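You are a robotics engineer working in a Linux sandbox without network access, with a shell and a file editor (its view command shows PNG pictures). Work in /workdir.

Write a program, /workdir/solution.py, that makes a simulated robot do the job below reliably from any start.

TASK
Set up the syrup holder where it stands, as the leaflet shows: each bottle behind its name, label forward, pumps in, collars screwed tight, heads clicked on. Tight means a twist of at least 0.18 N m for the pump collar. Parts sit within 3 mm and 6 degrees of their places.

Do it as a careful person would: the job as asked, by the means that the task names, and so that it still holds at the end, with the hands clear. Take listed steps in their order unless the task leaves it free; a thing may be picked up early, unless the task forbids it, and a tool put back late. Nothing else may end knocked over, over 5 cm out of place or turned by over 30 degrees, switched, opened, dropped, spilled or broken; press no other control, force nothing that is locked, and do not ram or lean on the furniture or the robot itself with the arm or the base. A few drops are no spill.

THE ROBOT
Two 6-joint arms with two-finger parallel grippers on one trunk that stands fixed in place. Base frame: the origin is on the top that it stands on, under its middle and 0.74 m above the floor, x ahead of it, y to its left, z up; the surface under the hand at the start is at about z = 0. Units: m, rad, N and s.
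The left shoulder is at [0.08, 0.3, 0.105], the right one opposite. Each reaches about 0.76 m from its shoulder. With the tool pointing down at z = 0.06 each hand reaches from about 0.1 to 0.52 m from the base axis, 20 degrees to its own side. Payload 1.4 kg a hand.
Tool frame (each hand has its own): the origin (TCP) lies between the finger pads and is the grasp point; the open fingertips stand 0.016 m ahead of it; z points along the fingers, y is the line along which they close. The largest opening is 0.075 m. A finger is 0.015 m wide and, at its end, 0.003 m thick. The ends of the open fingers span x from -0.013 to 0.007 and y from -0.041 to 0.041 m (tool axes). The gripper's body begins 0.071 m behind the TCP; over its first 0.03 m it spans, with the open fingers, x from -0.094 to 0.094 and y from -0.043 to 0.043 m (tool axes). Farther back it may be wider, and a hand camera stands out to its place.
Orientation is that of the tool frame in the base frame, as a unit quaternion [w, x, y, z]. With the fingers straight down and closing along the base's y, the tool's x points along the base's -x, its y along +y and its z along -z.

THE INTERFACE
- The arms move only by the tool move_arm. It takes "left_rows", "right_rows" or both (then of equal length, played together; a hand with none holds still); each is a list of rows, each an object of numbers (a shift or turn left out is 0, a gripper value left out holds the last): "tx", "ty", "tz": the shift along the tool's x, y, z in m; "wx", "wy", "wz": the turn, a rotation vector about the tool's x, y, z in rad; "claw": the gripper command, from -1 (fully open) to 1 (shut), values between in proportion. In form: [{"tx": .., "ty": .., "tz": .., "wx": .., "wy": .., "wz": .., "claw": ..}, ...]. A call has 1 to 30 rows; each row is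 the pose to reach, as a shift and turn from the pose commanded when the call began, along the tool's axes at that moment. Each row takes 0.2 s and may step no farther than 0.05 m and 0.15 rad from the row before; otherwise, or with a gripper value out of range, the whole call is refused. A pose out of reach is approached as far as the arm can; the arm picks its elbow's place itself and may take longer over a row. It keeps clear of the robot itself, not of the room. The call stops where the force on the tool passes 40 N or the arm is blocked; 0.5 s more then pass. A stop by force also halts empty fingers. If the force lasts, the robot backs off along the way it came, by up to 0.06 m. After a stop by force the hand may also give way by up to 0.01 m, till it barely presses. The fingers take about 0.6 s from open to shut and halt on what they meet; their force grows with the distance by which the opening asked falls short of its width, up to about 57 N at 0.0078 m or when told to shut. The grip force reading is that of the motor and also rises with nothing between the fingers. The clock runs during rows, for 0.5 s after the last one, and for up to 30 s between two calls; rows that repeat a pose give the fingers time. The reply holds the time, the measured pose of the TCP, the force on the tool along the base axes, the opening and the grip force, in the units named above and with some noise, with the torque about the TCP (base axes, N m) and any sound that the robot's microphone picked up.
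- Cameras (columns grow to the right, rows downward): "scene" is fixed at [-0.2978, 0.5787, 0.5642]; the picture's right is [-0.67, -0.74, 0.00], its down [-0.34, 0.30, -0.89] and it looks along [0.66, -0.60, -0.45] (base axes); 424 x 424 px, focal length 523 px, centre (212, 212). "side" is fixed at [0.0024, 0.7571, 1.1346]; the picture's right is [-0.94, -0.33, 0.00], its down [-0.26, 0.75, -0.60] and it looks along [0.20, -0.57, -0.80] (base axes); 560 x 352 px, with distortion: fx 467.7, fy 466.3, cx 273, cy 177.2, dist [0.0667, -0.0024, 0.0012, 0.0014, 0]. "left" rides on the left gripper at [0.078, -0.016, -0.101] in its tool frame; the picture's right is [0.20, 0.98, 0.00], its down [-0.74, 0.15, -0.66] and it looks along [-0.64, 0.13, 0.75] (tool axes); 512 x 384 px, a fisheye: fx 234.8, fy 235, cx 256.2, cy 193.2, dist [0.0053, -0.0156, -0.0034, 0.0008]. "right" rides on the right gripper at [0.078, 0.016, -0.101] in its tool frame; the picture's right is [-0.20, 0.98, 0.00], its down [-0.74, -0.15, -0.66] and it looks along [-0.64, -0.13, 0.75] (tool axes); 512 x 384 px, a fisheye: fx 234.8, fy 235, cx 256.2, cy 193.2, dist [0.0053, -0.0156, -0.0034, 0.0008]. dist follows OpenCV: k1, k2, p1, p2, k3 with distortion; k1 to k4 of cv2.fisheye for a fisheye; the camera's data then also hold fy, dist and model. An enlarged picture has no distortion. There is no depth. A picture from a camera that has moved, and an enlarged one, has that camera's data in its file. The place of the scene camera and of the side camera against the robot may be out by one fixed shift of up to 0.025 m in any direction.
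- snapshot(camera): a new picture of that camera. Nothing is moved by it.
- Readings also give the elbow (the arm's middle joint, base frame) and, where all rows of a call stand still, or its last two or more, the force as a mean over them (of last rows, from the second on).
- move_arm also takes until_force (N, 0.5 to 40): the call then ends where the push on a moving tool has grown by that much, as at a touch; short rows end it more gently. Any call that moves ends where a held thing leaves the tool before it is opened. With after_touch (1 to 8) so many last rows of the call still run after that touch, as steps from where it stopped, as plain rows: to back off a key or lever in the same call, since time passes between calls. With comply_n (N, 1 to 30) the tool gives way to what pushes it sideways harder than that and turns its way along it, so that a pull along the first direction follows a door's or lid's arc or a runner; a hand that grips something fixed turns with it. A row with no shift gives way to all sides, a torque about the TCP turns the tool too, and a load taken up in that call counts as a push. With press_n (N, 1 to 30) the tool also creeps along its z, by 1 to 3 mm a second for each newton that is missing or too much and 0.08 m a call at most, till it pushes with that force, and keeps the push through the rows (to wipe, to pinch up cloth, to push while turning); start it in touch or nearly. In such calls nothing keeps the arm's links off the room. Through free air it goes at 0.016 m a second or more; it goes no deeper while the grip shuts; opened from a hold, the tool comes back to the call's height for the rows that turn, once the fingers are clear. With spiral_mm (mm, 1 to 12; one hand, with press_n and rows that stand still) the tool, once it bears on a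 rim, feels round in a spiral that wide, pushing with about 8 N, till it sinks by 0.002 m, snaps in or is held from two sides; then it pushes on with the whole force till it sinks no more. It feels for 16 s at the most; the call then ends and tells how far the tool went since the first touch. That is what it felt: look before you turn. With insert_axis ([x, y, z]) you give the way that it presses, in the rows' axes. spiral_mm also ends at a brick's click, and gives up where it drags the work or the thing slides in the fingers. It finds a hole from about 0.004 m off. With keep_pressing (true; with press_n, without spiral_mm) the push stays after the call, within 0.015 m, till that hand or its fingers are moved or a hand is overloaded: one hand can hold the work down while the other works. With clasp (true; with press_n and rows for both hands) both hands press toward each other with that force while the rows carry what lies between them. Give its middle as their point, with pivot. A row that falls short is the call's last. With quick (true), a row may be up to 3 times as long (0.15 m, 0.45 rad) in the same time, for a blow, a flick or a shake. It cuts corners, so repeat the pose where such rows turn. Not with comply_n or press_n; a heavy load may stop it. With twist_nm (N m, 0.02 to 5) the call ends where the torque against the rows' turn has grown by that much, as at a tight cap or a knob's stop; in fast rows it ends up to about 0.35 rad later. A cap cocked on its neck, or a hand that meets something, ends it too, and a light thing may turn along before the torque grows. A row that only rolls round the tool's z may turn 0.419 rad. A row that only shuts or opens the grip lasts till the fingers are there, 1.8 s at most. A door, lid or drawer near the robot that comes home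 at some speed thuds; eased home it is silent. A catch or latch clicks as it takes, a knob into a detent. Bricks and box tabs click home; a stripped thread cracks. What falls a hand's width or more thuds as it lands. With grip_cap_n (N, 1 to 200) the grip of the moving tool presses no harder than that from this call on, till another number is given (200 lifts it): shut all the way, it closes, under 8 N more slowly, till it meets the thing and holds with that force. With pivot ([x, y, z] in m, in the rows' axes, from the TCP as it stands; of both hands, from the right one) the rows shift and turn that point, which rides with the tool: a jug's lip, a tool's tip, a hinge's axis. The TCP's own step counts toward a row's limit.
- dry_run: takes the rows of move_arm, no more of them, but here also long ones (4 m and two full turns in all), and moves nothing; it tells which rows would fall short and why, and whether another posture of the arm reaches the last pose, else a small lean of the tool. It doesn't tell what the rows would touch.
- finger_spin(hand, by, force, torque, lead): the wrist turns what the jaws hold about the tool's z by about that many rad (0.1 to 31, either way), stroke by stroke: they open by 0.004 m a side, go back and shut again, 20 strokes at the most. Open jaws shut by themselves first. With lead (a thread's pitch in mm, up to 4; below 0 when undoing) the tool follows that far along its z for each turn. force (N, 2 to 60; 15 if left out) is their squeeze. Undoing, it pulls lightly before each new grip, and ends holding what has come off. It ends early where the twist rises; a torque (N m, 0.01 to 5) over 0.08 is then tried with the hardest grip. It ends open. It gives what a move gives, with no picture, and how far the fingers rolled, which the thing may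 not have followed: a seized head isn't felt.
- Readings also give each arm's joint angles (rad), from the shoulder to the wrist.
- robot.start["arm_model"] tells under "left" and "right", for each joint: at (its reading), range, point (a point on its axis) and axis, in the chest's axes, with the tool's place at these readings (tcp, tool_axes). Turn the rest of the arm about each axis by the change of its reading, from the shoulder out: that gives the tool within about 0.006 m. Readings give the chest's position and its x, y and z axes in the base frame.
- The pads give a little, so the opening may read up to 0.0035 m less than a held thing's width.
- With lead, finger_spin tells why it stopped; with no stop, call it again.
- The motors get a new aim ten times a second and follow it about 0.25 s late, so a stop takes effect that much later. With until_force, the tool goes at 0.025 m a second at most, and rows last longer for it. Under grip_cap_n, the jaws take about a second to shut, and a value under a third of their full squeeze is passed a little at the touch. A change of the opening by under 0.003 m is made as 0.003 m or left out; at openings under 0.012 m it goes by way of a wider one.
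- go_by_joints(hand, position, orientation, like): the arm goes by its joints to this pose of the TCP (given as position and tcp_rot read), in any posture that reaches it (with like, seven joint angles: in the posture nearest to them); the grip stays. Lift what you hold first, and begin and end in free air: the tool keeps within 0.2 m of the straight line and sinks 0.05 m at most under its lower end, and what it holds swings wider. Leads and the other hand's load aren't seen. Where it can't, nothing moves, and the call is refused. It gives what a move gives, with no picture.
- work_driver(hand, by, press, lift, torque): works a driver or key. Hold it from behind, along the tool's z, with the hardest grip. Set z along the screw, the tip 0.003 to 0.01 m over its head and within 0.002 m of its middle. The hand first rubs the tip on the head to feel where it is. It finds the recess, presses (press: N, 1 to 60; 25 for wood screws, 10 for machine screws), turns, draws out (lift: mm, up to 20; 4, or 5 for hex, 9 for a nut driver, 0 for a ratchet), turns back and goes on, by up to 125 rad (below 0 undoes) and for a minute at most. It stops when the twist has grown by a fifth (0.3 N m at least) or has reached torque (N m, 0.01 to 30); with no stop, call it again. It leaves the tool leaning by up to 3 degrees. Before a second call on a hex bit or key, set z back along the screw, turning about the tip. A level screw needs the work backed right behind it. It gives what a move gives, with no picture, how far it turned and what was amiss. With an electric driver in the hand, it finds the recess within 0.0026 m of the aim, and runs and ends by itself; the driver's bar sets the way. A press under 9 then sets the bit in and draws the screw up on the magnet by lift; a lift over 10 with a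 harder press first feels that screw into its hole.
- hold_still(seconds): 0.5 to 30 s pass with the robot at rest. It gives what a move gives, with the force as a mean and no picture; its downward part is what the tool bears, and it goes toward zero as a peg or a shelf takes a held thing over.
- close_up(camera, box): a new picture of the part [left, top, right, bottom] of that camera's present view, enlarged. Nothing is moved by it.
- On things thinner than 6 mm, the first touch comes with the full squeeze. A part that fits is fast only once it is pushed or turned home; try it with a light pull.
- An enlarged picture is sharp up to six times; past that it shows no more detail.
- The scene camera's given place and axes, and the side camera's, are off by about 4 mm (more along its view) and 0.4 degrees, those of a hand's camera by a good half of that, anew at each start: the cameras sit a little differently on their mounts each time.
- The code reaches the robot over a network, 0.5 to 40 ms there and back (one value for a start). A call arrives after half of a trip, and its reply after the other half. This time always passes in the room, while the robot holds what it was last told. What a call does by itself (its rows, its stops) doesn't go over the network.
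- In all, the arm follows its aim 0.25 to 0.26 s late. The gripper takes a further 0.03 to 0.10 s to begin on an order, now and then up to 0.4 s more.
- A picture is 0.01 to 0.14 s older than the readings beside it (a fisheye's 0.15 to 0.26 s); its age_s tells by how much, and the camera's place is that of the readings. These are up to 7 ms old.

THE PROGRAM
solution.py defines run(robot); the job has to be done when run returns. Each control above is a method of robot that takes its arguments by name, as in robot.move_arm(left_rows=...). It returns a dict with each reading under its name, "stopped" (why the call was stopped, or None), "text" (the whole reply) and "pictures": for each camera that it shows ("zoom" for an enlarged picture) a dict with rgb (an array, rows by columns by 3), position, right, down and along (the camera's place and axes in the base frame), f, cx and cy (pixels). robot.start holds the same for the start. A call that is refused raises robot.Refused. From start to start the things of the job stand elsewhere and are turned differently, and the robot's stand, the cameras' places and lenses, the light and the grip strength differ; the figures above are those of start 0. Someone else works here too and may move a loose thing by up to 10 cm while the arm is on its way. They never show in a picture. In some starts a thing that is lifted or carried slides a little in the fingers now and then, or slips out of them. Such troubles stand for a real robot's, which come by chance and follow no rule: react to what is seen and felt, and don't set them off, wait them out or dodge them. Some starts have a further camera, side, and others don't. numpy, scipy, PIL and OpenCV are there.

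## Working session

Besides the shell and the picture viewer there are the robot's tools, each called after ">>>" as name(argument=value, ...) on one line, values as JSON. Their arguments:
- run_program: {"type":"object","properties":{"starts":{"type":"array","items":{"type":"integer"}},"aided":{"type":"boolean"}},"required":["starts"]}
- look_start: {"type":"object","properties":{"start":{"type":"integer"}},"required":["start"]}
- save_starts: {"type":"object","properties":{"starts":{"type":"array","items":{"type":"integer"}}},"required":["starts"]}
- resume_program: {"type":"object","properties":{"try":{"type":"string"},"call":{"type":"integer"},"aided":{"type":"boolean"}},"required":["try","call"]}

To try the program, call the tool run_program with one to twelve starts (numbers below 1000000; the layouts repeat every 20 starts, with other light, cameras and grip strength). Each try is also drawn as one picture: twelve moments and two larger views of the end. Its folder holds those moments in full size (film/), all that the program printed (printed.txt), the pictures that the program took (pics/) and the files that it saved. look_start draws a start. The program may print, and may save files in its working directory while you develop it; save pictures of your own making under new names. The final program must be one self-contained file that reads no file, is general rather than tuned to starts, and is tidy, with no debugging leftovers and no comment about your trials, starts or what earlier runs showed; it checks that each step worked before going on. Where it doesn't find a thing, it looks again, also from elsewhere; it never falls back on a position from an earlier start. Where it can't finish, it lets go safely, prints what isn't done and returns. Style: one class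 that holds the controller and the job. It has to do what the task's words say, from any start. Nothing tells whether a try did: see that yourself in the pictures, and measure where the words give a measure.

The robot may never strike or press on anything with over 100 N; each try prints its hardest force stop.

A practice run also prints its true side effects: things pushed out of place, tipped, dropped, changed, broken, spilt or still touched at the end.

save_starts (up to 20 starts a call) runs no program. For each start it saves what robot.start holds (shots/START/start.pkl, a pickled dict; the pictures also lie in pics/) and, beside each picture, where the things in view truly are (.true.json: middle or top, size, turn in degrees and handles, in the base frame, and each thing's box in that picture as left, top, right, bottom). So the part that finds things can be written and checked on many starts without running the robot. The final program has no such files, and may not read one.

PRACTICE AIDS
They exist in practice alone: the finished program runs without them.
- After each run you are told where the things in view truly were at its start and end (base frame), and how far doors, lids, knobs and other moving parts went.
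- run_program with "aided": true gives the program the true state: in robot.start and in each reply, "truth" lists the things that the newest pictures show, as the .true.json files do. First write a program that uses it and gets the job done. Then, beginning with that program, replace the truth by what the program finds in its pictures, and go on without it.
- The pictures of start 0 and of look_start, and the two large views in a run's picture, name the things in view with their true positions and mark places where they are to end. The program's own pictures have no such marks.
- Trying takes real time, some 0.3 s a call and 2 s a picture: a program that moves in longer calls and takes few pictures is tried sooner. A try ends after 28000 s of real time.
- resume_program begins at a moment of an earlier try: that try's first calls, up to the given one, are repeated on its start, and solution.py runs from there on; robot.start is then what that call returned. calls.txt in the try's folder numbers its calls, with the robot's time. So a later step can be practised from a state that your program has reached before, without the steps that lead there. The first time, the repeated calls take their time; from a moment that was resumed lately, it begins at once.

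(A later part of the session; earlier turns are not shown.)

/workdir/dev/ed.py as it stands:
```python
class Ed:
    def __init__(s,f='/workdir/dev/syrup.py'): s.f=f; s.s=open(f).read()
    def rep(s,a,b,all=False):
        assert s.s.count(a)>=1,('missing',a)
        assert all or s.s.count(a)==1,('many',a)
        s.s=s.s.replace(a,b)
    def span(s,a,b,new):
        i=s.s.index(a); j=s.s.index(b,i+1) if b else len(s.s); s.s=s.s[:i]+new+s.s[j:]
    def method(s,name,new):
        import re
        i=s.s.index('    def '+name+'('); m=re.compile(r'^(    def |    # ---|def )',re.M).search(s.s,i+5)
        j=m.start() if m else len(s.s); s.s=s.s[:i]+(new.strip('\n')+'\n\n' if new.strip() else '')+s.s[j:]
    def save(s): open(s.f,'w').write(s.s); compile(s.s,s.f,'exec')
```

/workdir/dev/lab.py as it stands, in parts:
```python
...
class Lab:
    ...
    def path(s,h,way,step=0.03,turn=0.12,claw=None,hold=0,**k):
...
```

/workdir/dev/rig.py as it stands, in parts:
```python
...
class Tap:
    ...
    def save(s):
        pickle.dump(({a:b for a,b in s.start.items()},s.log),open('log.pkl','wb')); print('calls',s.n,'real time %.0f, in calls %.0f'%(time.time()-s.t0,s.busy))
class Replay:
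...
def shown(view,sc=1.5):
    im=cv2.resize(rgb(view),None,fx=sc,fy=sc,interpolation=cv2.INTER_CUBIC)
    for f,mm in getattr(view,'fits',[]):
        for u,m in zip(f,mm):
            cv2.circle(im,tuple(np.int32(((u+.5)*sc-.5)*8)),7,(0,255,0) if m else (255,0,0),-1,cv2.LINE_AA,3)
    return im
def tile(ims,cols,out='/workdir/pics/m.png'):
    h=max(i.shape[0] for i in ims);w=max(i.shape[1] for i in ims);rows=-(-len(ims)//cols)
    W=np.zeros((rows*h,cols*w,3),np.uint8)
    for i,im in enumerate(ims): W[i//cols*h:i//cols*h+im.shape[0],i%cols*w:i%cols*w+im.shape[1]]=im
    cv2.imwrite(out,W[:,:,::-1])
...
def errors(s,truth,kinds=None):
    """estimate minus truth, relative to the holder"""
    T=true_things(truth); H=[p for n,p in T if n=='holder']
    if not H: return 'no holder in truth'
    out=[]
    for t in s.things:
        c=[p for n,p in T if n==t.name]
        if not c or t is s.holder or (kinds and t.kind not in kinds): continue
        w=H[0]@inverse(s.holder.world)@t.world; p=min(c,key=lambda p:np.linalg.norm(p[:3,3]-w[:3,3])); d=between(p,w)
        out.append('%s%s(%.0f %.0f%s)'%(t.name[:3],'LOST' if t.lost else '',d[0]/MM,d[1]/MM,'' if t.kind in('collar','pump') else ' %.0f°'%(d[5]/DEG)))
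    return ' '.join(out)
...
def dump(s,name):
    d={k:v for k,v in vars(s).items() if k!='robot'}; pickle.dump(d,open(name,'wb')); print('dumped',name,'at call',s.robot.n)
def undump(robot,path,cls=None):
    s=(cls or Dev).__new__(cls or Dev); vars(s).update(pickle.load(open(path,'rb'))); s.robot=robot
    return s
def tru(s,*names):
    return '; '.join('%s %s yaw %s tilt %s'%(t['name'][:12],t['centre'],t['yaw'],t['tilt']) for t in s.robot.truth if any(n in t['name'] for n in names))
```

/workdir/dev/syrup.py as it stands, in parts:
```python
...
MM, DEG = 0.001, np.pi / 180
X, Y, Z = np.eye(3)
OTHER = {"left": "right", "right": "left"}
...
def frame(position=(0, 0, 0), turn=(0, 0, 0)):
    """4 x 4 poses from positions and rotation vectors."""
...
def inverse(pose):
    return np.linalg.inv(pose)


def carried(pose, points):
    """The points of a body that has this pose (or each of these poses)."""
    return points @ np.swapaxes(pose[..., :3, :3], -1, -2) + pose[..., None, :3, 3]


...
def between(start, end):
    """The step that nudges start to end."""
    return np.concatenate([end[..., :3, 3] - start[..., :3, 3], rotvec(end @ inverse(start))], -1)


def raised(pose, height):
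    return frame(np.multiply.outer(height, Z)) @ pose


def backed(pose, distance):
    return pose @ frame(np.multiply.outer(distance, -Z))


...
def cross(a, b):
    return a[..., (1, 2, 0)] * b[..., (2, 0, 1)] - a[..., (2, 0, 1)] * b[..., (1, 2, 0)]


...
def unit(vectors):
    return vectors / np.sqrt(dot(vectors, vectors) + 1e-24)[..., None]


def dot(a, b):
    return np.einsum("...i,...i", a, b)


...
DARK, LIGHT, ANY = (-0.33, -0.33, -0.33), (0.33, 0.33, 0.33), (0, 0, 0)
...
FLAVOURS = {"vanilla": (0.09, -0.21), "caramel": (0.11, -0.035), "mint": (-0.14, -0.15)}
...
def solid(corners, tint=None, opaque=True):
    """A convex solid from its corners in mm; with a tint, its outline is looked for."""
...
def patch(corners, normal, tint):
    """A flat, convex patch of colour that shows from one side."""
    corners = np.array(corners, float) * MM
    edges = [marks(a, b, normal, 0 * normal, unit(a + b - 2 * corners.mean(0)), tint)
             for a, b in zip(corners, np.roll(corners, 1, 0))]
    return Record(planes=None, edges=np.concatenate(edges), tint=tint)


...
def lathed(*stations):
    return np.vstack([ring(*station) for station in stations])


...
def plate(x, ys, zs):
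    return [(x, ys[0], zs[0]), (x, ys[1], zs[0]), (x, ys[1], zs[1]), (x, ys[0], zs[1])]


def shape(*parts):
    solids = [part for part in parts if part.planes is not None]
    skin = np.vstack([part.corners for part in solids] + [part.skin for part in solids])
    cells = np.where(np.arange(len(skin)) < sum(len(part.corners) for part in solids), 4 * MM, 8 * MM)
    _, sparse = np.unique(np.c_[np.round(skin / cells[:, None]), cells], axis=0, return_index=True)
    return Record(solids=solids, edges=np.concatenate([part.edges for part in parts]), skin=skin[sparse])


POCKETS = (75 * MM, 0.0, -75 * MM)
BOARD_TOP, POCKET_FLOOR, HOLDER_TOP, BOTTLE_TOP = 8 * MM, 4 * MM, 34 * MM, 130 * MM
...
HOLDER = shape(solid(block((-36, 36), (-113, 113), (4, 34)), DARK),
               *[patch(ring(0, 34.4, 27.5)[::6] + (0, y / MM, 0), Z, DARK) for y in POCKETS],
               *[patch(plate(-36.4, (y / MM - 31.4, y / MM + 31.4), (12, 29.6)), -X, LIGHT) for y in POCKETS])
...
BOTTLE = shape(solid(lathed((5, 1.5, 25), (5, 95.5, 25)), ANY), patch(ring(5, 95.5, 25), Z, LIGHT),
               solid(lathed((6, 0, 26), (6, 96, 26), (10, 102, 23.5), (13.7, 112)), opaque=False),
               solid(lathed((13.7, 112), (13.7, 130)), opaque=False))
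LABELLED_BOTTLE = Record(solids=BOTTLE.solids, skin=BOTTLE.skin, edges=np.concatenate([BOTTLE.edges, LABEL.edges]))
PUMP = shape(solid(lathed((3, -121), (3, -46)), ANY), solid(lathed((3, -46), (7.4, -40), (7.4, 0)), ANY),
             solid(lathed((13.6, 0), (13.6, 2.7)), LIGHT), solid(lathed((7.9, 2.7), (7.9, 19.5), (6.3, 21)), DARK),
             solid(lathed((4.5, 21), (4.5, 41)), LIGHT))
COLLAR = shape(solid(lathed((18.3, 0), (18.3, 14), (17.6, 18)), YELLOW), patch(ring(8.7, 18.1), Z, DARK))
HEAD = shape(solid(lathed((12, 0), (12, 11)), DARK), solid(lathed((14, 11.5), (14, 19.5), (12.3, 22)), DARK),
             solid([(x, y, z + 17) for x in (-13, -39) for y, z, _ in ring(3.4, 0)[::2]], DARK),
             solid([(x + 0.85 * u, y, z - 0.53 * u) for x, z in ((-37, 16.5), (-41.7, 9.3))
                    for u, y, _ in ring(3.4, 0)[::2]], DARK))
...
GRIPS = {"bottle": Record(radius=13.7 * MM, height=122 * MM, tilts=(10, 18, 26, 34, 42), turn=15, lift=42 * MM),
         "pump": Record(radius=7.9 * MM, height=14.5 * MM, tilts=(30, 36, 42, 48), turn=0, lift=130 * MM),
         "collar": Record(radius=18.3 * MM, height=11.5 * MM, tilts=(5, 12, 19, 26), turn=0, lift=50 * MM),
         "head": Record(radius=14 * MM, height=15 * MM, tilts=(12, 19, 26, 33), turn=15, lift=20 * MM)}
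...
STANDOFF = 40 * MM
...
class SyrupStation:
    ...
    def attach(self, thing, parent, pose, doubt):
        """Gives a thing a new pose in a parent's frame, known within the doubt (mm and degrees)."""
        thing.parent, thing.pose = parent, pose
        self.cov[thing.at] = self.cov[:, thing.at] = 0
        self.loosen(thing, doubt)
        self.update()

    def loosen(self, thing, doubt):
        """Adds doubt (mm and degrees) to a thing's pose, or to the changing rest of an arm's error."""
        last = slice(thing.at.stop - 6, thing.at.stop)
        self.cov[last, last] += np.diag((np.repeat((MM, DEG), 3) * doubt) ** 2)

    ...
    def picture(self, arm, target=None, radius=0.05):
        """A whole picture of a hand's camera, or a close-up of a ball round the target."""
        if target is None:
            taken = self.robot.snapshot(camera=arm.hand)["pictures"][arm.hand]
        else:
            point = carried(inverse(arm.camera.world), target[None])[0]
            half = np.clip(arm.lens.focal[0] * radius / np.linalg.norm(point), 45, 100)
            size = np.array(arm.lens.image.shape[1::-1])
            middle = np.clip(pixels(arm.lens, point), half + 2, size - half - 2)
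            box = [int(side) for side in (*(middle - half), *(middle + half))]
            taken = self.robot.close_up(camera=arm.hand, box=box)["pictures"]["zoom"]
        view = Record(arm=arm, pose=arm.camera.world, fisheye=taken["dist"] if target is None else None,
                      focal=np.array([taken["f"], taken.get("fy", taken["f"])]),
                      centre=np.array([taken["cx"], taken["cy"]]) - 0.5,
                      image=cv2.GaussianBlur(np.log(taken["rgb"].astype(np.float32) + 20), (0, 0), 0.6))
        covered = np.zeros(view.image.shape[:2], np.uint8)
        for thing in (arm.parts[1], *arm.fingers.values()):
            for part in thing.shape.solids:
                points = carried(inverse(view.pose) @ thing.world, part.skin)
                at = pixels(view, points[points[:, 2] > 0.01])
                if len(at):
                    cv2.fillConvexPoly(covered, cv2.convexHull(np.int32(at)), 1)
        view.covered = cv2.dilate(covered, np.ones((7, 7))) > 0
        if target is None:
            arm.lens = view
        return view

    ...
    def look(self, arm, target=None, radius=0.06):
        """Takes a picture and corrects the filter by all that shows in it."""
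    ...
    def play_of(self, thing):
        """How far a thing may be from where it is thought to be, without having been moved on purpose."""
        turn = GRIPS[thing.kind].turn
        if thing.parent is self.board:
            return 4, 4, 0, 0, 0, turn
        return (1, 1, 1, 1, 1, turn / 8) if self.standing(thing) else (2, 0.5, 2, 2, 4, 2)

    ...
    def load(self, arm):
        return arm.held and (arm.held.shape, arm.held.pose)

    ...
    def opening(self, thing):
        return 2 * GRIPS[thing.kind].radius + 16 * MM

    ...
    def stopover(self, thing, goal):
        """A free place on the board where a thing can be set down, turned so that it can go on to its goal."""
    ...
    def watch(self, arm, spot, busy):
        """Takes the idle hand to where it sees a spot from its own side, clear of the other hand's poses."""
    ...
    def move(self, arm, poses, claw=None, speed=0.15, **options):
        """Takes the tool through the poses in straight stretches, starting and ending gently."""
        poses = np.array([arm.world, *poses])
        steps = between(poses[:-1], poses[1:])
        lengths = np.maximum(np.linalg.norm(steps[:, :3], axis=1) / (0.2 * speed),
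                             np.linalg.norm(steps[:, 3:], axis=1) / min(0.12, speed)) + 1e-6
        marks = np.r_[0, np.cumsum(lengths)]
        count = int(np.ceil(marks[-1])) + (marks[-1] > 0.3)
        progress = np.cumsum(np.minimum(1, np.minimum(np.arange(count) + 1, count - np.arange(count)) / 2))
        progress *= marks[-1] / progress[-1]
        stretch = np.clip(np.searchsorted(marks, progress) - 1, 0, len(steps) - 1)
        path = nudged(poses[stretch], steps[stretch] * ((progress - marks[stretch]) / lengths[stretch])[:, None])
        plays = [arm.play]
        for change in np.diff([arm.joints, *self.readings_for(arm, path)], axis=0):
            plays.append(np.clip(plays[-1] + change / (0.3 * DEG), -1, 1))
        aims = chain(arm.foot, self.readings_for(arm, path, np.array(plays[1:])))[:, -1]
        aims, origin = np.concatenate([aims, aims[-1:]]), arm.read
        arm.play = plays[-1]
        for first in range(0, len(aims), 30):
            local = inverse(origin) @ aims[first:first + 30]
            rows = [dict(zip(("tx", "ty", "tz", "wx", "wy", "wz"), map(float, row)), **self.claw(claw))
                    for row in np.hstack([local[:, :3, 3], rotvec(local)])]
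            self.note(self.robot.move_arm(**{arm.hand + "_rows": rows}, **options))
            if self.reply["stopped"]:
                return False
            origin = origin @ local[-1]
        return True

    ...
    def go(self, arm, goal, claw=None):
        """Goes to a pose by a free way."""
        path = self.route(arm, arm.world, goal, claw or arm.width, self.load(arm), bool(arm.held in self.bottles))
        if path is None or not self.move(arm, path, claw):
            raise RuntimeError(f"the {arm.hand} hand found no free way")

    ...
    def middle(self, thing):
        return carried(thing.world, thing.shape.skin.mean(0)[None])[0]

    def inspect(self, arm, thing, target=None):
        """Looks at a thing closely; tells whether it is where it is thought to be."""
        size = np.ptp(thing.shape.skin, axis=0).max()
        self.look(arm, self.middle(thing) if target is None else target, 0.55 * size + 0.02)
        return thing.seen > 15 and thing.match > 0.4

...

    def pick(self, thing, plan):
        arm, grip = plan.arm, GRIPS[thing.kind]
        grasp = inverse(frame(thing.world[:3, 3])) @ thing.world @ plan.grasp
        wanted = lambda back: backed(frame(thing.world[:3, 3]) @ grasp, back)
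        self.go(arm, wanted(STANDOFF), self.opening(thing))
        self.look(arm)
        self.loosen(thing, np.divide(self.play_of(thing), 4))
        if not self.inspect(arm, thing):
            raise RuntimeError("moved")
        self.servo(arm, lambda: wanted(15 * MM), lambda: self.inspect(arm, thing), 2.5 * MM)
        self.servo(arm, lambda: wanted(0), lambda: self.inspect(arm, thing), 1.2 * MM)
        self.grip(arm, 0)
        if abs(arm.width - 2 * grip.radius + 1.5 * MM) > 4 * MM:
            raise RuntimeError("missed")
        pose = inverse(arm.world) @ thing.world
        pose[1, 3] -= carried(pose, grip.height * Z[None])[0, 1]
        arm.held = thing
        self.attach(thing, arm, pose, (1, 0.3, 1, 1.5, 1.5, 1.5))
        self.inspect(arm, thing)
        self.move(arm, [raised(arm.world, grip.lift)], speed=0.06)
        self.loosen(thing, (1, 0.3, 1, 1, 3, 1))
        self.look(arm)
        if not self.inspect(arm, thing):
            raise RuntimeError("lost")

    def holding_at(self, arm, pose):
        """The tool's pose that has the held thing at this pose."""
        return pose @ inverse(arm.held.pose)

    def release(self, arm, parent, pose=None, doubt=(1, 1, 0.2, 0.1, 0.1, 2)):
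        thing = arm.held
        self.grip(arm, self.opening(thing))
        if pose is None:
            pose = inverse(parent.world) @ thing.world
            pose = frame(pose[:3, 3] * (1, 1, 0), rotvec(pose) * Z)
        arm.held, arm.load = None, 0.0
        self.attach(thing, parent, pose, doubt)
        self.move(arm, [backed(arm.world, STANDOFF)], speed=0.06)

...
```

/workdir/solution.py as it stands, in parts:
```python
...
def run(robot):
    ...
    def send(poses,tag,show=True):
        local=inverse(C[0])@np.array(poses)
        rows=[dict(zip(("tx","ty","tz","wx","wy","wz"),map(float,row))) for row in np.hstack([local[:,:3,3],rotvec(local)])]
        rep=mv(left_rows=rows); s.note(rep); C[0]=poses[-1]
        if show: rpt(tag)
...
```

>>> run_program(starts=[35], aided=true)

```text
start 35: the program ran to its end; ended at 49 s after 38 calls; force stops 0; side effects: none; picture: runs/012_start35/film.png
truly, at the start (base frame, m): vanilla syrup bottle middle [0.42, 0.102, 0.073], turned -90.0 degrees; syrup pump middle [0.425, -0.062, 0.094], turned -90.0 degrees; caramel syrup bottle middle [0.42, 0.014, 0.073], turned -90.0 degrees; syrup pump middle [0.425, -0.127, 0.094], turned -90.0 degrees; mint syrup bottle middle [0.434, 0.192, 0.073], turned 83.0 degrees; syrup pump middle [0.425, -0.192, 0.094], turned -90.0 degrees; pump collar middle [0.223, 0.185, 0.017], turned 90.0 degrees; pump head middle [0.22, -0.186, 0.019], turned 0.0 degrees; pump collar middle [0.291, 0.185, 0.017], turned 90.0 degrees; pump head middle [0.282, -0.186, 0.019], turned 0.0 degrees; pump collar middle [0.353, 0.185, 0.017], turned 90.0 degrees; pump head middle [0.344, -0.186, 0.019], turned 0.0 degrees; syrup leaflet middle [0.551, -0.466, 0.133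], turned -88.0 degrees; small drying board middle [0.335, 0.0, 0.067], turned -90.0 degrees; syrup holder middle [0.265, 0.0, 0.025], turned -90.0 degrees; yellow bar cloth middle [0.321, 0.699, 0.023], its own corners [[0.331, 0.802, 0.012], [0.331, 0.694, 0.005], [0.335, 0.575, 0.038], [0.234, 0.734, 0.005]], 33% lying open
truly, at the end (base frame, m): vanilla syrup bottle middle [0.42, 0.102, 0.073], turned -90.0 degrees; syrup pump middle [0.425, -0.062, 0.094], turned -90.0 degrees; caramel syrup bottle middle [0.42, 0.014, 0.073], turned -90.0 degrees; syrup pump middle [0.425, -0.127, 0.094], turned -90.0 degrees; mint syrup bottle middle [0.434, 0.192, 0.073], turned 83.0 degrees; syrup pump middle [0.425, -0.192, 0.094], turned -90.0 degrees; pump collar middle [0.223, 0.185, 0.017], turned 90.0 degrees; pump head middle [0.22, -0.186, 0.019], turned 0.0 degrees; pump collar middle [0.291, 0.185, 0.017], turned 90.0 degrees; pump head middle [0.282, -0.186, 0.019], turned 0.0 degrees; pump collar middle [0.353, 0.185, 0.017], turned 90.0 degrees; pump head middle [0.344, -0.186, 0.019], turned 0.0 degrees; syrup holder middle [0.265, 0.0, 0.025], turned -90.0 degrees; syrup leaflet middle [0.551, -0.466, 0.133], turned -88.0 degrees; small drying board middle [0.335, 0.0, 0.067], turned -90.0 degrees
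 -1.3] [-0.09 -0.05  0.29  0.08 -0.06 -0.2 ] [ 8. -1.  5.]
there    [ 0.6  0.8 -0.8] [ 0.42 -0.02  0.19 -0.12  0.41  0.27] [-1.  2. -1.]
zero1    [ 0.6  0.9 -0.8] [ 0.43 -0.03  0.2  -0.12  0.42  0.29] [-0.  2. -1.]
zero1    [ 0.6  0.8 -0.8] [ 0.42 -0.02  0.19 -0.12  0.41  0.27] [-2.  2. -1.]
zero1    [ 0.6  0.8 -0.8] [ 0.42 -0.02  0.19 -0.12  0.41  0.27] [-0.  2. -2.]
zero1    [ 0.6  0.8 -0.8] [ 0.42 -0.02  0.19 -0.12  0.41  0.27] [-1.  1. -2.]
zero6    [ 0.6  0.7 -0.7] [ 0.4   0.    0.15 -0.1   0.4   0.26] [-1.  2. -2.]
zero6    [ 0.6  0.7 -0.7] [ 0.4   0.    0.15 -0.1   0.4   0.26] [-0.  1. -0.]
hold     [ 0.6  0.6 -0.6] [ 0.38  0.02  0.11 -0.08  0.4   0.24] [-0.  2. -2.]
hold     [ 0.6  0.6 -0.6] [ 0.38  0.02  0.11 -0.08  0.4   0.24] [-1.  1. -1.]
+x       [-0.4  0.5 -0.5] [ 0.21 -0.11  0.2  -0.03  0.33  0.09] [-0.  2. -2.]
+x       [-0.6  0.3 -0.1] [ 0.14 -0.09  0.08  0.06  0.3   0.03] [-1.  2. -2.]
+x       [-0.6  0.6  0.2] [ 0.2  -0.11  0.02  0.14  0.32  0.07] [-2. -0. -2.]
+x       [-1.1  0.2  0.2] [ 0.05 -0.13  0.05  0.15  0.26 -0.06] [-1.  1.  0.]
-x       [-0.3  0.   0.3] [ 0.14  0.03 -0.11  0.14  0.3   0.02] [-1.  0.  0.]
-x       [ 0.6 -0.1  0.3] [ 0.26  0.19 -0.24  0.11  0.35  0.13] [-0.  0. -1.]
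-x       [ 0.9 -0.8  0.3] [ 0.18  0.33 -0.36  0.1   0.34  0.16] [ 1. -1.  0.]
-x       [ 1.4 -0.8  0.3] [ 0.25  0.41 -0.43  0.08  0.37  0.23] [2. 0. 2.]
-z       [0.  0.2 0. ] [ 0.27  0.23 -0.25  0.3   0.46  0.23] [ 1. -0.  1.]
-z       [ 0.   0.3 -0.3] [ 0.25  0.35 -0.32  0.41  0.37  0.18] [ 2. -1.  0.]
-z       [ 0.3  0.3 -0.1] [ 0.29  0.41 -0.42  0.45  0.39  0.22] [ 1. -1.  2.]
-z       [-0.8  0.8  0.3] [ 0.21  0.2  -0.33  0.58  0.36  0.15] [ 0. -1.  1.]
+z       [-0.4  0.8 -1.3] [0.32 0.02 0.22 0.05 0.47 0.23] [ 0.  1. -2.]
+z       [-0.5  0.9 -0.6] [ 0.29 -0.08  0.17  0.08  0.42  0.26] [-0.  2. -3.]
+z       [-0.9  0.5 -0.4] [ 0.13 -0.18  0.22  0.02  0.32  0.12] [-0.  1. -2.]
+z       [-1.   0.2 -0.7] [-0.12 -0.19  0.31 -0.08 -0.03 -0.06] [ 0.  1. -2.]
from top [-0.1  0.3 -0.4] [ 0.03  0.2  -0.14  0.25 -0.03 -0.06] [ 1. -2.  4.]
from top [-0.7  0.   0.3] [-0.08  0.05 -0.15  0.25  0.02 -0.03] [ 2. -1.  2.]
from top [-0.6 -0.7 -0.5] [-0.23  0.25 -0.16  0.21 -0.08 -0.05] [ 4. -2.  4.]
from bot [-0.5 -0.1 -0.4] [-0.08 -0.28  0.38 -0.3   0.01 -0.02] [-1.  1. -1.]
from bot [-0.5 -0.1 -1. ] [-0.08 -0.33  0.56 -0.43  0.01 -0.02] [-1.  2. -2.]
from bot [ 0.3 -1.   0.1] [-0.11 -0.02  0.05 -0.26 -0.   -0.02] [-1.  1. -1.]
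calls 38 real time 25, in calls 25
```

```bash
cd /workdir/dev; cat > a2.py <<'EOF'
from rig import *
def rd(r,h):
    w,*v=r[h+'_tcp_rot']; return frame(r[h+'_position'],Rotation.from_quat([*v,w]).as_rotvec())
h=sys.argv[1]; C=None
for run in sys.argv[2:]:
    st,log=pickle.load(open('/workdir/runs/'+run+'/log.pkl','rb'))
    if C is None: C=rd(st,h); t=0
    for n,(nm,k,r) in enumerate(log,1):
        if h+'_rows' in k:
            row=k[h+'_rows'][-1]; g=lambda *a:[row.get(x,0) for x in a]
            C0=C; C=C@frame(g('tx','ty','tz'),g('wx','wy','wz')); d=between(C,rd(r,h))
            print(run[:3],n,'rows',len(k[h+'_rows']),'dt %.1f'%(r['t']-t),'step',(between(C0,C)[:3]/MM).round(1),'read-C',(d[:3]/MM).round(1),(d[3:]/DEG).round(1),np.round(r[h+'_contact_force']))
        t=r.get('t',t)
EOF
python a2.py left 010_start35 011_start35
```

```text
010 1 rows 13 dt 3.5 step [-188.2  -76.5  117.8] read-C [-0.7 -0.3 -0.5] [-0.1 -0.2  0.6] [1. 1. 0.]
010 3 rows 2 dt 1.0 step [0.7 0.3 0.6] read-C [-1.4  0.5 -1.9] [ 0.1 -0.1  0.3] [ 0. -0. -2.]
010 5 rows 7 dt 4.5 step [131.2  23.8   6. ] read-C [-0.7  1.1 -0.7] [ 0.2 -0.1 -0.1] [-5. -4. -6.]
010 7 rows 9 dt 3.5 step [-109.9 -159.5    8.7] read-C [-0.   1.3 -0. ] [0.1 0.3 0. ] [1. 0. 1.]
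010 9 rows 7 dt 3.2 step [-10.8 126.7 -10.8] read-C [ 1.5 -0.3  1.6] [-0.1 -0.4  0. ] [-0. -2.  1.]
010 19 rows 7 dt 32.0 step [128.1  33.5  -5.3] read-C [-1.7 -0.   0.1] [ 0.1  0.1 -0.2] [-3. -1. -3.]
010 23 rows 9 dt 15.5 step [-119.3 -151.9   15.9] read-C [-1.7 -0.6  0.1] [ 0.1  0.3 -0.1] [ 2. -1.  4.]
010 27 rows 7 dt 10.9 step [  2.8 124.2 -13.3] read-C [1.6 0.8 0.1] [ 0.1 -0.2  0. ] [-2. -4. -4.]
011 1 rows 12 dt 7.2 step [ 164.9 -197.2  -41.2] read-C [-2.3  2.7  1. ] [ 0.3 -0.  -0.3] [-2.  2. -1.]
011 4 rows 6 dt 4.2 step [ 11.1 -10.2 -26.9] read-C [-0.8  2.   1.6] [ 0.  -0.2 -0.1] [-2.  2. -2.]
011 6 rows 4 dt 2.1 step [  4.4  -2.7 -13.2] read-C [-0.   0.6  3.8] [-0.1 -0.5  0.2] [-1. -1.  0.]
011 8 rows 2 dt 1.9 step [ 0.3  1.9 -2.4] read-C [-1.6 -0.2  1.7] [-0.  -0.4 -0.1] [-3.  1. -2.]
011 10 rows 2 dt 2.2 step [2.9 3.1 1.4] read-C [-1.6 -0.7  1.1] [-0.1 -0.4 -0.2] [-1.  0.  1.]
011 12 rows 2 dt 1.7 step [-1.6 -2.2  1.6] read-C [-0.9  0.5  1.1] [-0.2 -0.4 -0.3] [ 5. -5.  3.]
011 14 rows 2 dt 1.6 step [-1.5 -2.2  0.5] read-C [-0.1  1.2  0.5] [-0.1 -0.2  0.1] [-8.  7. -6.]
011 16 rows 4 dt 2.3 step [0. 0. 0.] read-C [0.3 0.1 1.5] [-0.1 -0.2  0.1] [ 2. -0.  1.]
011 18 rows 6 dt 2.2 step [ 1.5  1.3 42.1] read-C [ -4.1   3.7 -11.8] [1.3 1.8 0.1] [-2.  1. -6.]
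011 21 rows 12 dt 6.2 step [-152.9  -23.4   16.1] read-C [ -4.6   6.2 -11.8] [ 2.3  1.6 -0.3] [-1.  3. -6.]
011 26 rows 3 dt 3.8 step [-1.6 -2.3 -5.1] read-C [-5.   5.4 -8.4] [2.2 1.7 0.1] [ 1.  0. -2.]
011 29 rows 3 dt 2.2 step [ 2.   3.5 -4.1] read-C [ -4.9   4.3 -14.7] [ 2.9  2.  -0.2] [ 1. -2. -2.]
011 32 rows 3 dt 2.4 step [0.2 2.  7.2] read-C [ -4.9   4.2 -15.5] [ 3.   1.8 -0.3] [ 0.  0. -4.]
011 35 rows 2 dt 2.0 step [-0.4 -0.6  1. ] read-C [ -4.5   4.9 -15.7] [ 3.1  1.5 -0.4] [-0. -1. -4.]
011 38 rows 2 dt 2.1 step [-0.5 -1.   0.3] read-C [ -3.8   5.3 -12. ] [ 2.6  1.7 -0.2] [-0.  1. -5.]
011 41 rows 3 dt 2.2 step [-1.3 -1.  -4.3] read-C [ -3.7   5.4 -10.1] [ 2.2  1.7 -0.1] [ 2. -0. -2.]
011 44 rows 4 dt 2.7 step [ -1.1  -1.5 -13.5] read-C [ -3.6   6.8 -11.3] [2.4 1.9 0.1] [ 2. -1. -1.]
011 47 rows 4 dt 2.7 step [ -0.2  -2.3 -12.3] read-C [ -3.8   6.8 -13.1] [2.5 1.8 0.3] [-0. -1. -4.]
011 50 rows 4 dt 2.8 step [  2.1   1.9 -10.9] read-C [-4.9  6.9 -5.9] [ 2.3  1.4 -0.1] [ 1. -2.  2.]
011 53 rows 4 dt 3.2 step [0. 0. 0.] read-C [-2.1  1.9 -2.2] [ 0.9  0.5 -0.1] [-1. -1.  1.]
011 54 rows 6 dt 1.7 step [-14.9  12.9  34.7] read-C [-0.9 -0.5 -3.8] [ 0.4  0.2 -0. ] [ 0.  0. -2.]
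```

```bash
cd /workdir/dev; cat > e1.py <<'EOF'
from ed import Ed
e=Ed()
e.rep("8 * MM, 4 * MM, 34 * MM, 130 * MM","8 * MM, 8 * MM, 34 * MM, 130 * MM")
e.rep("return np.sqrt(np.diag(self.cov)[thing.at][:3].max())","return np.sqrt(abs(np.diag(self.cov)[thing.at][:3]).max())")
e.rep('''def ring(radius''','''def rim(corners, tint):
    """The near edges of a level face, where it meets the sides below it."""
    edges = patch(corners, Z, tint).edges
    edges[:, 3] = -unit(cross(edges[:, 1], Z) * dot(cross(edges[:, 1], Z), edges[:, 4])[:, None])
    return Record(planes=None, edges=edges)


def ring(radius''')
e.rep("patch(ring(5, 95.5, 25), Z, LIGHT)","rim(ring(5, 95.5, 25), LIGHT)")
e.rep("turn=15, lift=42 * MM)","turn=15, lift=42 * MM, mass=0.35)")
e.rep("turn=0, lift=130 * MM)","turn=0, lift=130 * MM, mass=0)")
e.rep("turn=0, lift=50 * MM)","turn=0, lift=50 * MM, mass=0)")
e.rep("turn=15, lift=20 * MM)","turn=15, lift=20 * MM, mass=0)")
e.save()
EOF
python e1.py; cat > r4.py <<'EOF'
from rig import *
# which bottle edge points match in logged close-ups
import syrup
r=Replay('/workdir/runs/011_start35'); s=undump(r,'/workdir/dev/s_35.pkl')
for b in s.bottles: b.shape=LABELLED_BOTTLE
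arm=s.arms['left']; s.move(arm); s.look(arm); b=s.bottles[1]; ims=[]
s.rematch=lambda *a,**k: False
for i in range(3):
    v=s.look(arm,s.middle(b)); print(b.seen,b.match); ims.append(shown(v,1.5)); s.move(arm)
tile(ims[::2],2)
EOF
export OMP_NUM_THREADS=1 OPENBLAS_NUM_THREADS=1; python r4.py
```

```text
162 0.25308641975308643
172 0.29069767441860467
172 0.6337209302325582
```

View /workdir/pics/m.png

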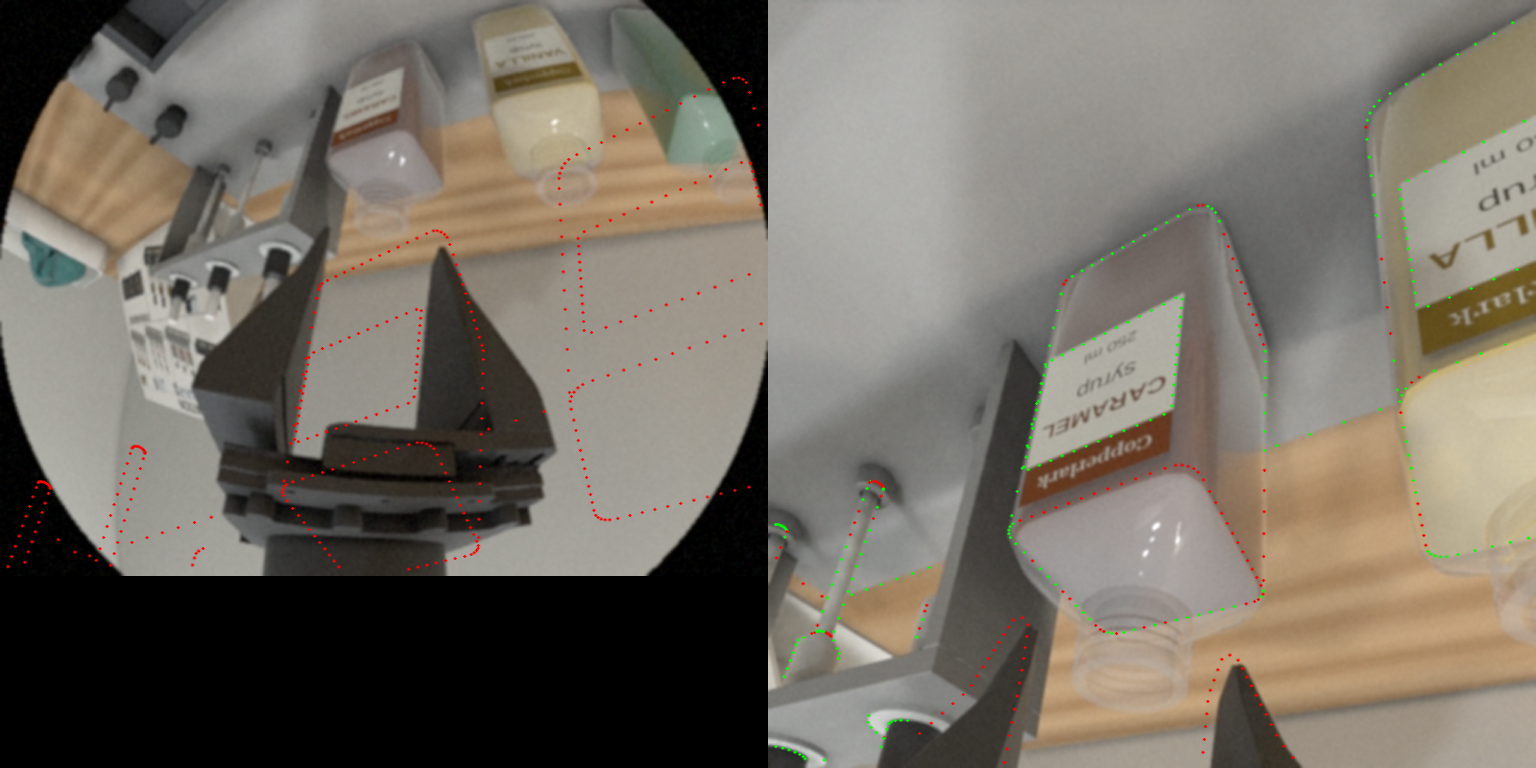

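```bash
cd /workdir/dev; ls ../runs/011_start35/pics | head -8; python - <<'EOF'
from ed import Ed
e=Ed('/workdir/dev/rig.py')
e.rep("        s.k=0\n","        s.k=len(s.files)-sum(len(l[2]['pictures']) for l in s.log); s.files=s.files[s.k:]; s.k=0\n")
e.save()
EOF
export OMP_NUM_THREADS=1 OPENBLAS_NUM_THREADS=1; sed -i 's/tile(ims\[::2\],2)/tile([ims[2]],1)/; s/shown(v,1.5)/shown(v,1.6)/' r4.py; python r4.py
```

```text
056_zoom.json
056_zoom.png
059_left.json
059_left.png
060_zoom.json
060_zoom.png
062_zoom.json
062_zoom.png
172 0.7441860465116279
172 0.6918604651162791
172 0.6802325581395349
```

View /workdir/pics/m.png

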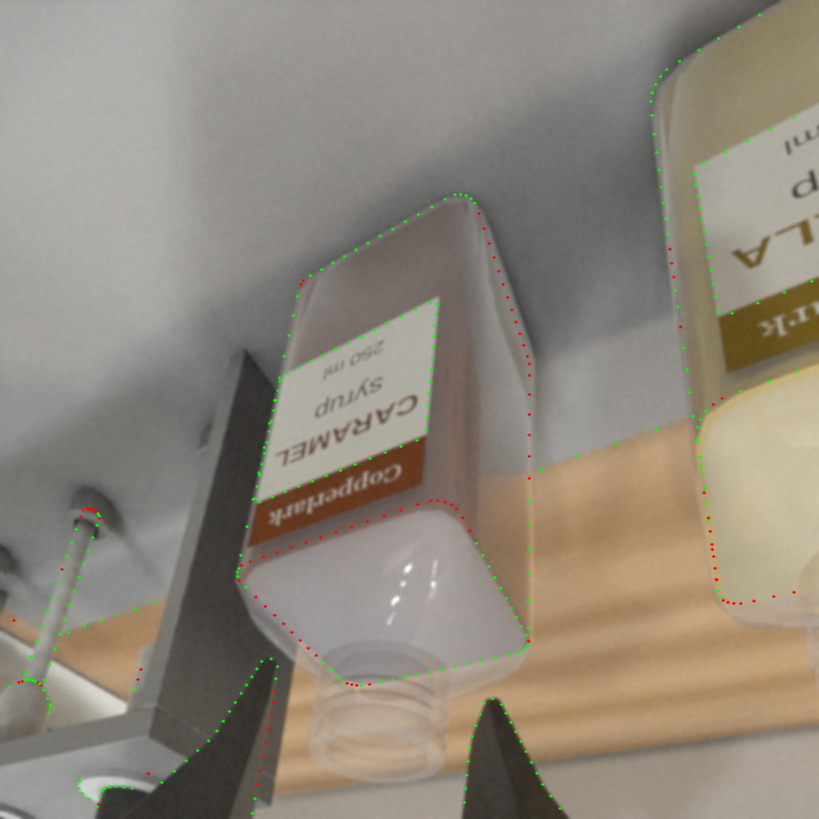

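```bash
cd /workdir/dev; cat > r5.py <<'EOF'
from rig import *
import syrup
def variant(zt,half,zb,lab):
    L=patch(plate(-26.4,(-lab[0],lab[0]),lab[1:]),-X,LIGHT)
    B=shape(solid(lathed((5,zb,half),(5,zt,half)),ANY),rim(ring(5,zt,half),LIGHT),*[solid(p.corners/MM,opaque=False) for p in BOTTLE.solids[1:]])
    syrup.BOTTLE=B; syrup.LABELLED_BOTTLE=Record(solids=B.solids,skin=B.skin,edges=np.concatenate([B.edges,L.edges]))
    M={k:[] for k in FLAVOURS}
    for n in (20,26,34,35):
        r=Replay('/workdir/runs/010_start%d'%n); s=undump(r,'/workdir/dev/s_%d.pkl'%n); s.rematch=lambda *a,**k: False
        for b in s.bottles: b.shape=syrup.LABELLED_BOTTLE if b.faces[0]>.1 else B
        while r.n<len(r.log):
            nm,k,_=r.log[r.n]
            if nm=='move_arm': s.move(s.arms['left' if 'left_rows' in k else 'right'])
            elif nm=='snapshot' or r.n<18: s.picture(s.arms[k['camera']]) if nm=='snapshot' else getattr(r,nm)()
            else:
                s.look(s.arms[k['camera']],s.holder.world[:3,3])
                for b in s.bottles:
                    if b.seen>60: M[b.name].append(b.match)
    print(zt,half,zb,lab,{k:round(np.mean(v),3) for k,v in M.items()},flush=True)
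for a in eval(sys.argv[1]): variant(*a)
EOF
export OMP_NUM_THREADS=1 OPENBLAS_NUM_THREADS=1; L="(20,41,80.9)"; (python r5.py "[(95.5,25,1.5,$L),(96.5,25,1.5,$L),(97.5,25,1.5,$L),(96.5,25,0.5,$L)]" > /tmp/o1 &  python r5.py "[(96.5,24.4,1.5,$L),(96.5,25.6,1.5,$L),(95.5,24.4,1.5,$L),(94.5,25,1.5,$L)]" > /tmp/o2; wait); cat /tmp/o1 /tmp/o2
```

```text
95.5 25 1.5 (20, 41, 80.9) {'vanilla': np.float64(0.814), 'caramel': np.float64(0.731), 'mint': np.float64(0.702)}
96.5 25 1.5 (20, 41, 80.9) {'vanilla': np.float64(0.814), 'caramel': np.float64(0.734), 'mint': np.float64(0.706)}
97.5 25 1.5 (20, 41, 80.9) {'vanilla': np.float64(0.725), 'caramel': np.float64(0.664), 'mint': np.float64(0.668)}
96.5 25 0.5 (20, 41, 80.9) {'vanilla': np.float64(0.799), 'caramel': np.float64(0.728), 'mint': np.float64(0.707)}
96.5 24.4 1.5 (20, 41, 80.9) {'vanilla': np.float64(0.821), 'caramel': np.float64(0.751), 'mint': np.float64(0.748)}
96.5 25.6 1.5 (20, 41, 80.9) {'vanilla': np.float64(0.775), 'caramel': np.float64(0.693), 'mint': np.float64(0.656)}
95.5 24.4 1.5 (20, 41, 80.9) {'vanilla': np.float64(0.845), 'caramel': np.float64(0.771), 'mint': np.float64(0.738)}
94.5 25 1.5 (20, 41, 80.9) {'vanilla': np.float64(0.758), 'caramel': np.float64(0.704), 'mint': np.float64(0.609)}
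```

```bash
cd /workdir/dev; export OMP_NUM_THREADS=1 OPENBLAS_NUM_THREADS=1; L="(20,41,80.9)"; (python r5.py "[(96,24.4,1.5,$L),(96,24,1.5,$L),(96,23.5,1.5,$L),(96,24.2,2.3,$L)]" > /tmp/o1 &  python r5.py "[(96,24.4,1.5,(20.5,41,80.9)),(96,24.4,1.5,(20,41.5,81.5)),(96,24.4,1.5,(20,40.4,80.3)),(96,24.4,1.5,(19.5,41,80.9))]" > /tmp/o2; wait); cat /tmp/o1 /tmp/o2 | sed 's/np.float64//g'
```

```text
96 24.4 1.5 (20, 41, 80.9) {'vanilla': (0.846), 'caramel': (0.77), 'mint': (0.742)}
96 24 1.5 (20, 41, 80.9) {'vanilla': (0.838), 'caramel': (0.767), 'mint': (0.735)}
96 23.5 1.5 (20, 41, 80.9) {'vanilla': (0.766), 'caramel': (0.755), 'mint': (0.673)}
96 24.2 2.3 (20, 41, 80.9) {'vanilla': (0.842), 'caramel': (0.792), 'mint': (0.743)}
96 24.4 1.5 (20.5, 41, 80.9) {'vanilla': (0.844), 'caramel': (0.767), 'mint': (0.736)}
96 24.4 1.5 (20, 41.5, 81.5) {'vanilla': (0.844), 'caramel': (0.765), 'mint': (0.739)}
96 24.4 1.5 (20, 40.4, 80.3) {'vanilla': (0.839), 'caramel': (0.77), 'mint': (0.744)}
96 24.4 1.5 (19.5, 41, 80.9) {'vanilla': (0.84), 'caramel': (0.774), 'mint': (0.74)}
```

```bash
cd /workdir/dev; cat > e1.py <<'EOF'
from ed import Ed
e=Ed()
e.rep("lathed((5, 1.5, 25), (5, 95.5, 25)), ANY), rim(ring(5, 95.5, 25), LIGHT)","lathed((5, 2, 24.3), (5, 96, 24.3)), ANY), rim(ring(5, 96, 24.3), LIGHT)")
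e.method("servo",'''
    def approach(self, arm, thing, grasp, back, tolerance):
        """Brings the open fingers toward a thing, looking and correcting until they are lined up."""
        for _ in range(4):
            self.move(arm, [backed(frame(thing.world[:3, 3]) @ grasp, back)], speed=0.05)
            if not self.inspect(arm, thing):
                raise RuntimeError(f"the {thing.name} is not where it was")
            off = between(arm.world, backed(frame(thing.world[:3, 3]) @ grasp, back))
            if np.linalg.norm(off * (1, 1, 0.7, 0.03, 0.03, 0.03)) < tolerance:
                return
''')
e.method("pick",'''
    def pick(self, thing, plan):
        arm, grip = plan.arm, GRIPS[thing.kind]
        grasp = inverse(frame(thing.world[:3, 3])) @ thing.world @ plan.grasp
        self.watch(self.arms[OTHER[arm.hand]], plan.goal[:3, 3],
                   [thing.world @ plan.grasp, plan.goal @ plan.grasp, raised(plan.goal @ plan.grasp, grip.lift)])
        self.go(arm, backed(thing.world @ plan.grasp, STANDOFF), self.opening(thing))
        self.look(arm)
        self.loosen(thing, np.divide(self.play_of(thing), 4))
        if not self.inspect(arm, thing):
            raise RuntimeError(f"the {thing.name} is not where it was")
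        self.approach(arm, thing, grasp, 15 * MM, 4 * MM)
        self.approach(arm, thing, grasp, 0, 1.8 * MM)
        self.grip(arm, 0)
        if abs(arm.width - 2 * grip.radius + 1.5 * MM) > 4 * MM:
            raise RuntimeError(f"the fingers missed the {thing.name}")
        pose = inverse(arm.world) @ thing.world
        pose[1, 3] -= carried(pose, grip.height * Z[None])[0, 1]
        arm.held, arm.load = thing, grip.mass
        self.attach(thing, arm, pose, (1, 0.3, 1, 1.5, 1.5, 1.5))
        self.move(arm, [raised(arm.world, grip.lift + 0.02 * grip.mass)], speed=0.06)
        self.check_hold(arm)

    def check_hold(self, arm):
        """Sees how the held thing sits in the fingers now."""
        self.loosen(arm.held, (0.7, 0.2, 0.7, 0.5, 2, 0.5))
        if not self.inspect(arm, arm.held):
            raise RuntimeError(f"the {arm.held.name} slipped")
''')
e.rep('''    def release(self''','''    def carry(self, arm, pose):
        """Takes the held thing to a pose and looks round from there."""
        self.go(arm, self.holding_at(arm, pose))
        self.look(arm)
        self.check_hold(arm)

    def lower(self, arm, goal, height, lead=0.0, tolerance=1.0):
        """Brings the held thing to a height over its goal, and lines up the point of its axis that leads.

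        Tells whether it got down to that height.
        """
        thing = arm.held
        for _ in range(6):
            self.move(arm, [self.holding_at(arm, raised(goal(), height))], speed=0.04)
            self.loosen(thing, (0.2, 0.1, 0.2, 0.1, 0.4, 0.2))
            for eye in (arm, self.arms[OTHER[arm.hand]]):
                self.look(eye, self.middle(thing), 0.5 * np.ptp(thing.shape.skin, axis=0).max() + 0.035)
            off = carried(inverse(goal()) @ thing.world, lead * Z[None])[0] - (lead + height) * Z
            if np.hypot(*off[:2]) < tolerance:
                break
        return off[2] < 8 * MM

    def release(self''')
e.s+='''
    def fetch(self, thing, seat):
        """Picks a thing up for its seat, first setting it down turned as often as needed.

        Returns the arm, and the seat turned to suit the grasp.
        """
        for _ in range(6):
            plans = self.plans(thing, seat()) if thing.kind != "bottle" or thing.faces[0] > 0.1 else []
            if plans:
                spin = inverse(seat()) @ plans[0].goal
                self.pick(thing, plans[0])
                return plans[0].arm, lambda: seat() @ spin
            plan = next((plans[0] for stop in self.stopover(thing, seat()) if (plans := self.plans(thing, stop))), None)
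            if plan is None:
                break
            stop = inverse(self.board.world) @ plan.goal
            self.pick(thing, plan)
            self.set_down(plan.arm, lambda: self.board.world @ stop)
        raise RuntimeError(f"no grasp takes the {thing.name} to its place")

    def set_down(self, arm, spot):
        thing = arm.held
        self.carry(arm, raised(spot(), 25 * MM))
        self.lower(arm, spot, 12 * MM)
        self.move(arm, [self.holding_at(arm, raised(spot(), -2 * MM - 0.015 * arm.load))], speed=0.03)
        self.release(arm, self.board)
        self.inspect(arm, thing)

    def put_bottle(self, place):
        bottle, pocket = place.bottle, frame((0, place.y, POCKET_FLOOR))
        arm, seat = self.fetch(bottle, lambda: self.holder.world @ pocket)
        for _ in range(4):
            self.carry(arm, raised(seat(), 48 * MM))
            self.lower(arm, seat, 34 * MM, 0, 1 * MM)
            if self.lower(arm, seat, 14 * MM):
                self.move(arm, [self.holding_at(arm, raised(seat(), -5 * MM))], speed=0.03)
                self.release(arm, self.holder, pocket)
                return self.inspect(arm, bottle)
        raise RuntimeError(f"the {bottle.name} does not go into its pocket")

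    def put_pump(self, place):
        pump, neck = place.pump, frame(BOTTLE_TOP * Z)
        arm, seat = self.fetch(pump, lambda: place.bottle.world @ neck)
        for _ in range(4):
            self.carry(arm, raised(seat(), 135 * MM))
            self.lower(arm, seat, 128 * MM, -121 * MM, 3 * MM)
            if (self.lower(arm, seat, 105 * MM) and self.lower(arm, seat, 52 * MM, -40 * MM, 1.5 * MM)
                    and self.lower(arm, seat, 14 * MM, 0, 1 * MM)):
                self.move(arm, [self.holding_at(arm, raised(seat(), -1 * MM))], speed=0.03)
                self.release(arm, place.bottle, neck, (1, 1, 0.3, 0.5, 0.5, 0))
                return self.inspect(arm, pump)
        raise RuntimeError(f"the pump does not go into the {place.bottle.name}")
'''
e.save()
e=Ed('/workdir/dev/rig.py')
e.rep("    return s\ndef tru","""    for t in s.things:
        t.shape={'bottle':LABELLED_BOTTLE if t.kind=='bottle' and t.faces[0]>.1 else BOTTLE,'pump':PUMP,'collar':COLLAR,'head':HEAD,'holder':HOLDER}.get(t.kind,t.shape)
    return s
def tru""")
e.save()
EOF
python e1.py; cat > ../solution.py <<'EOF'
import sys; sys.path.insert(0,'/workdir/dev')
from rig import *
def run(robot):
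    r=Tap(robot); s=undump(r,'/workdir/dev/s_35.pkl'); s.keep=s.loud=True
    try:
        s.places=[Record(y=y,bottle=b,pump=p,collar=c,head=h) for y,b,p,c,h in zip(POCKETS,s.bottles,s.pumps,s.collars,s.heads)]
        for p in s.places:
            s.focus=[p.bottle]; print('== bottle',s.put_bottle(p),r.n,tru(s,p.bottle.name))
        dump(s,'/workdir/dev/b_35.pkl')
        for p in s.places:
            s.focus=[p.bottle,p.pump]; print('== pump',s.put_pump(p),r.n,tru(s,'syrup pump'))
        dump(s,'/workdir/dev/p_35.pkl')
    except Exception: traceback.print_exc()
    finally: r.save(); print('.\n'*5)
EOF
```

```text
(no output)
```

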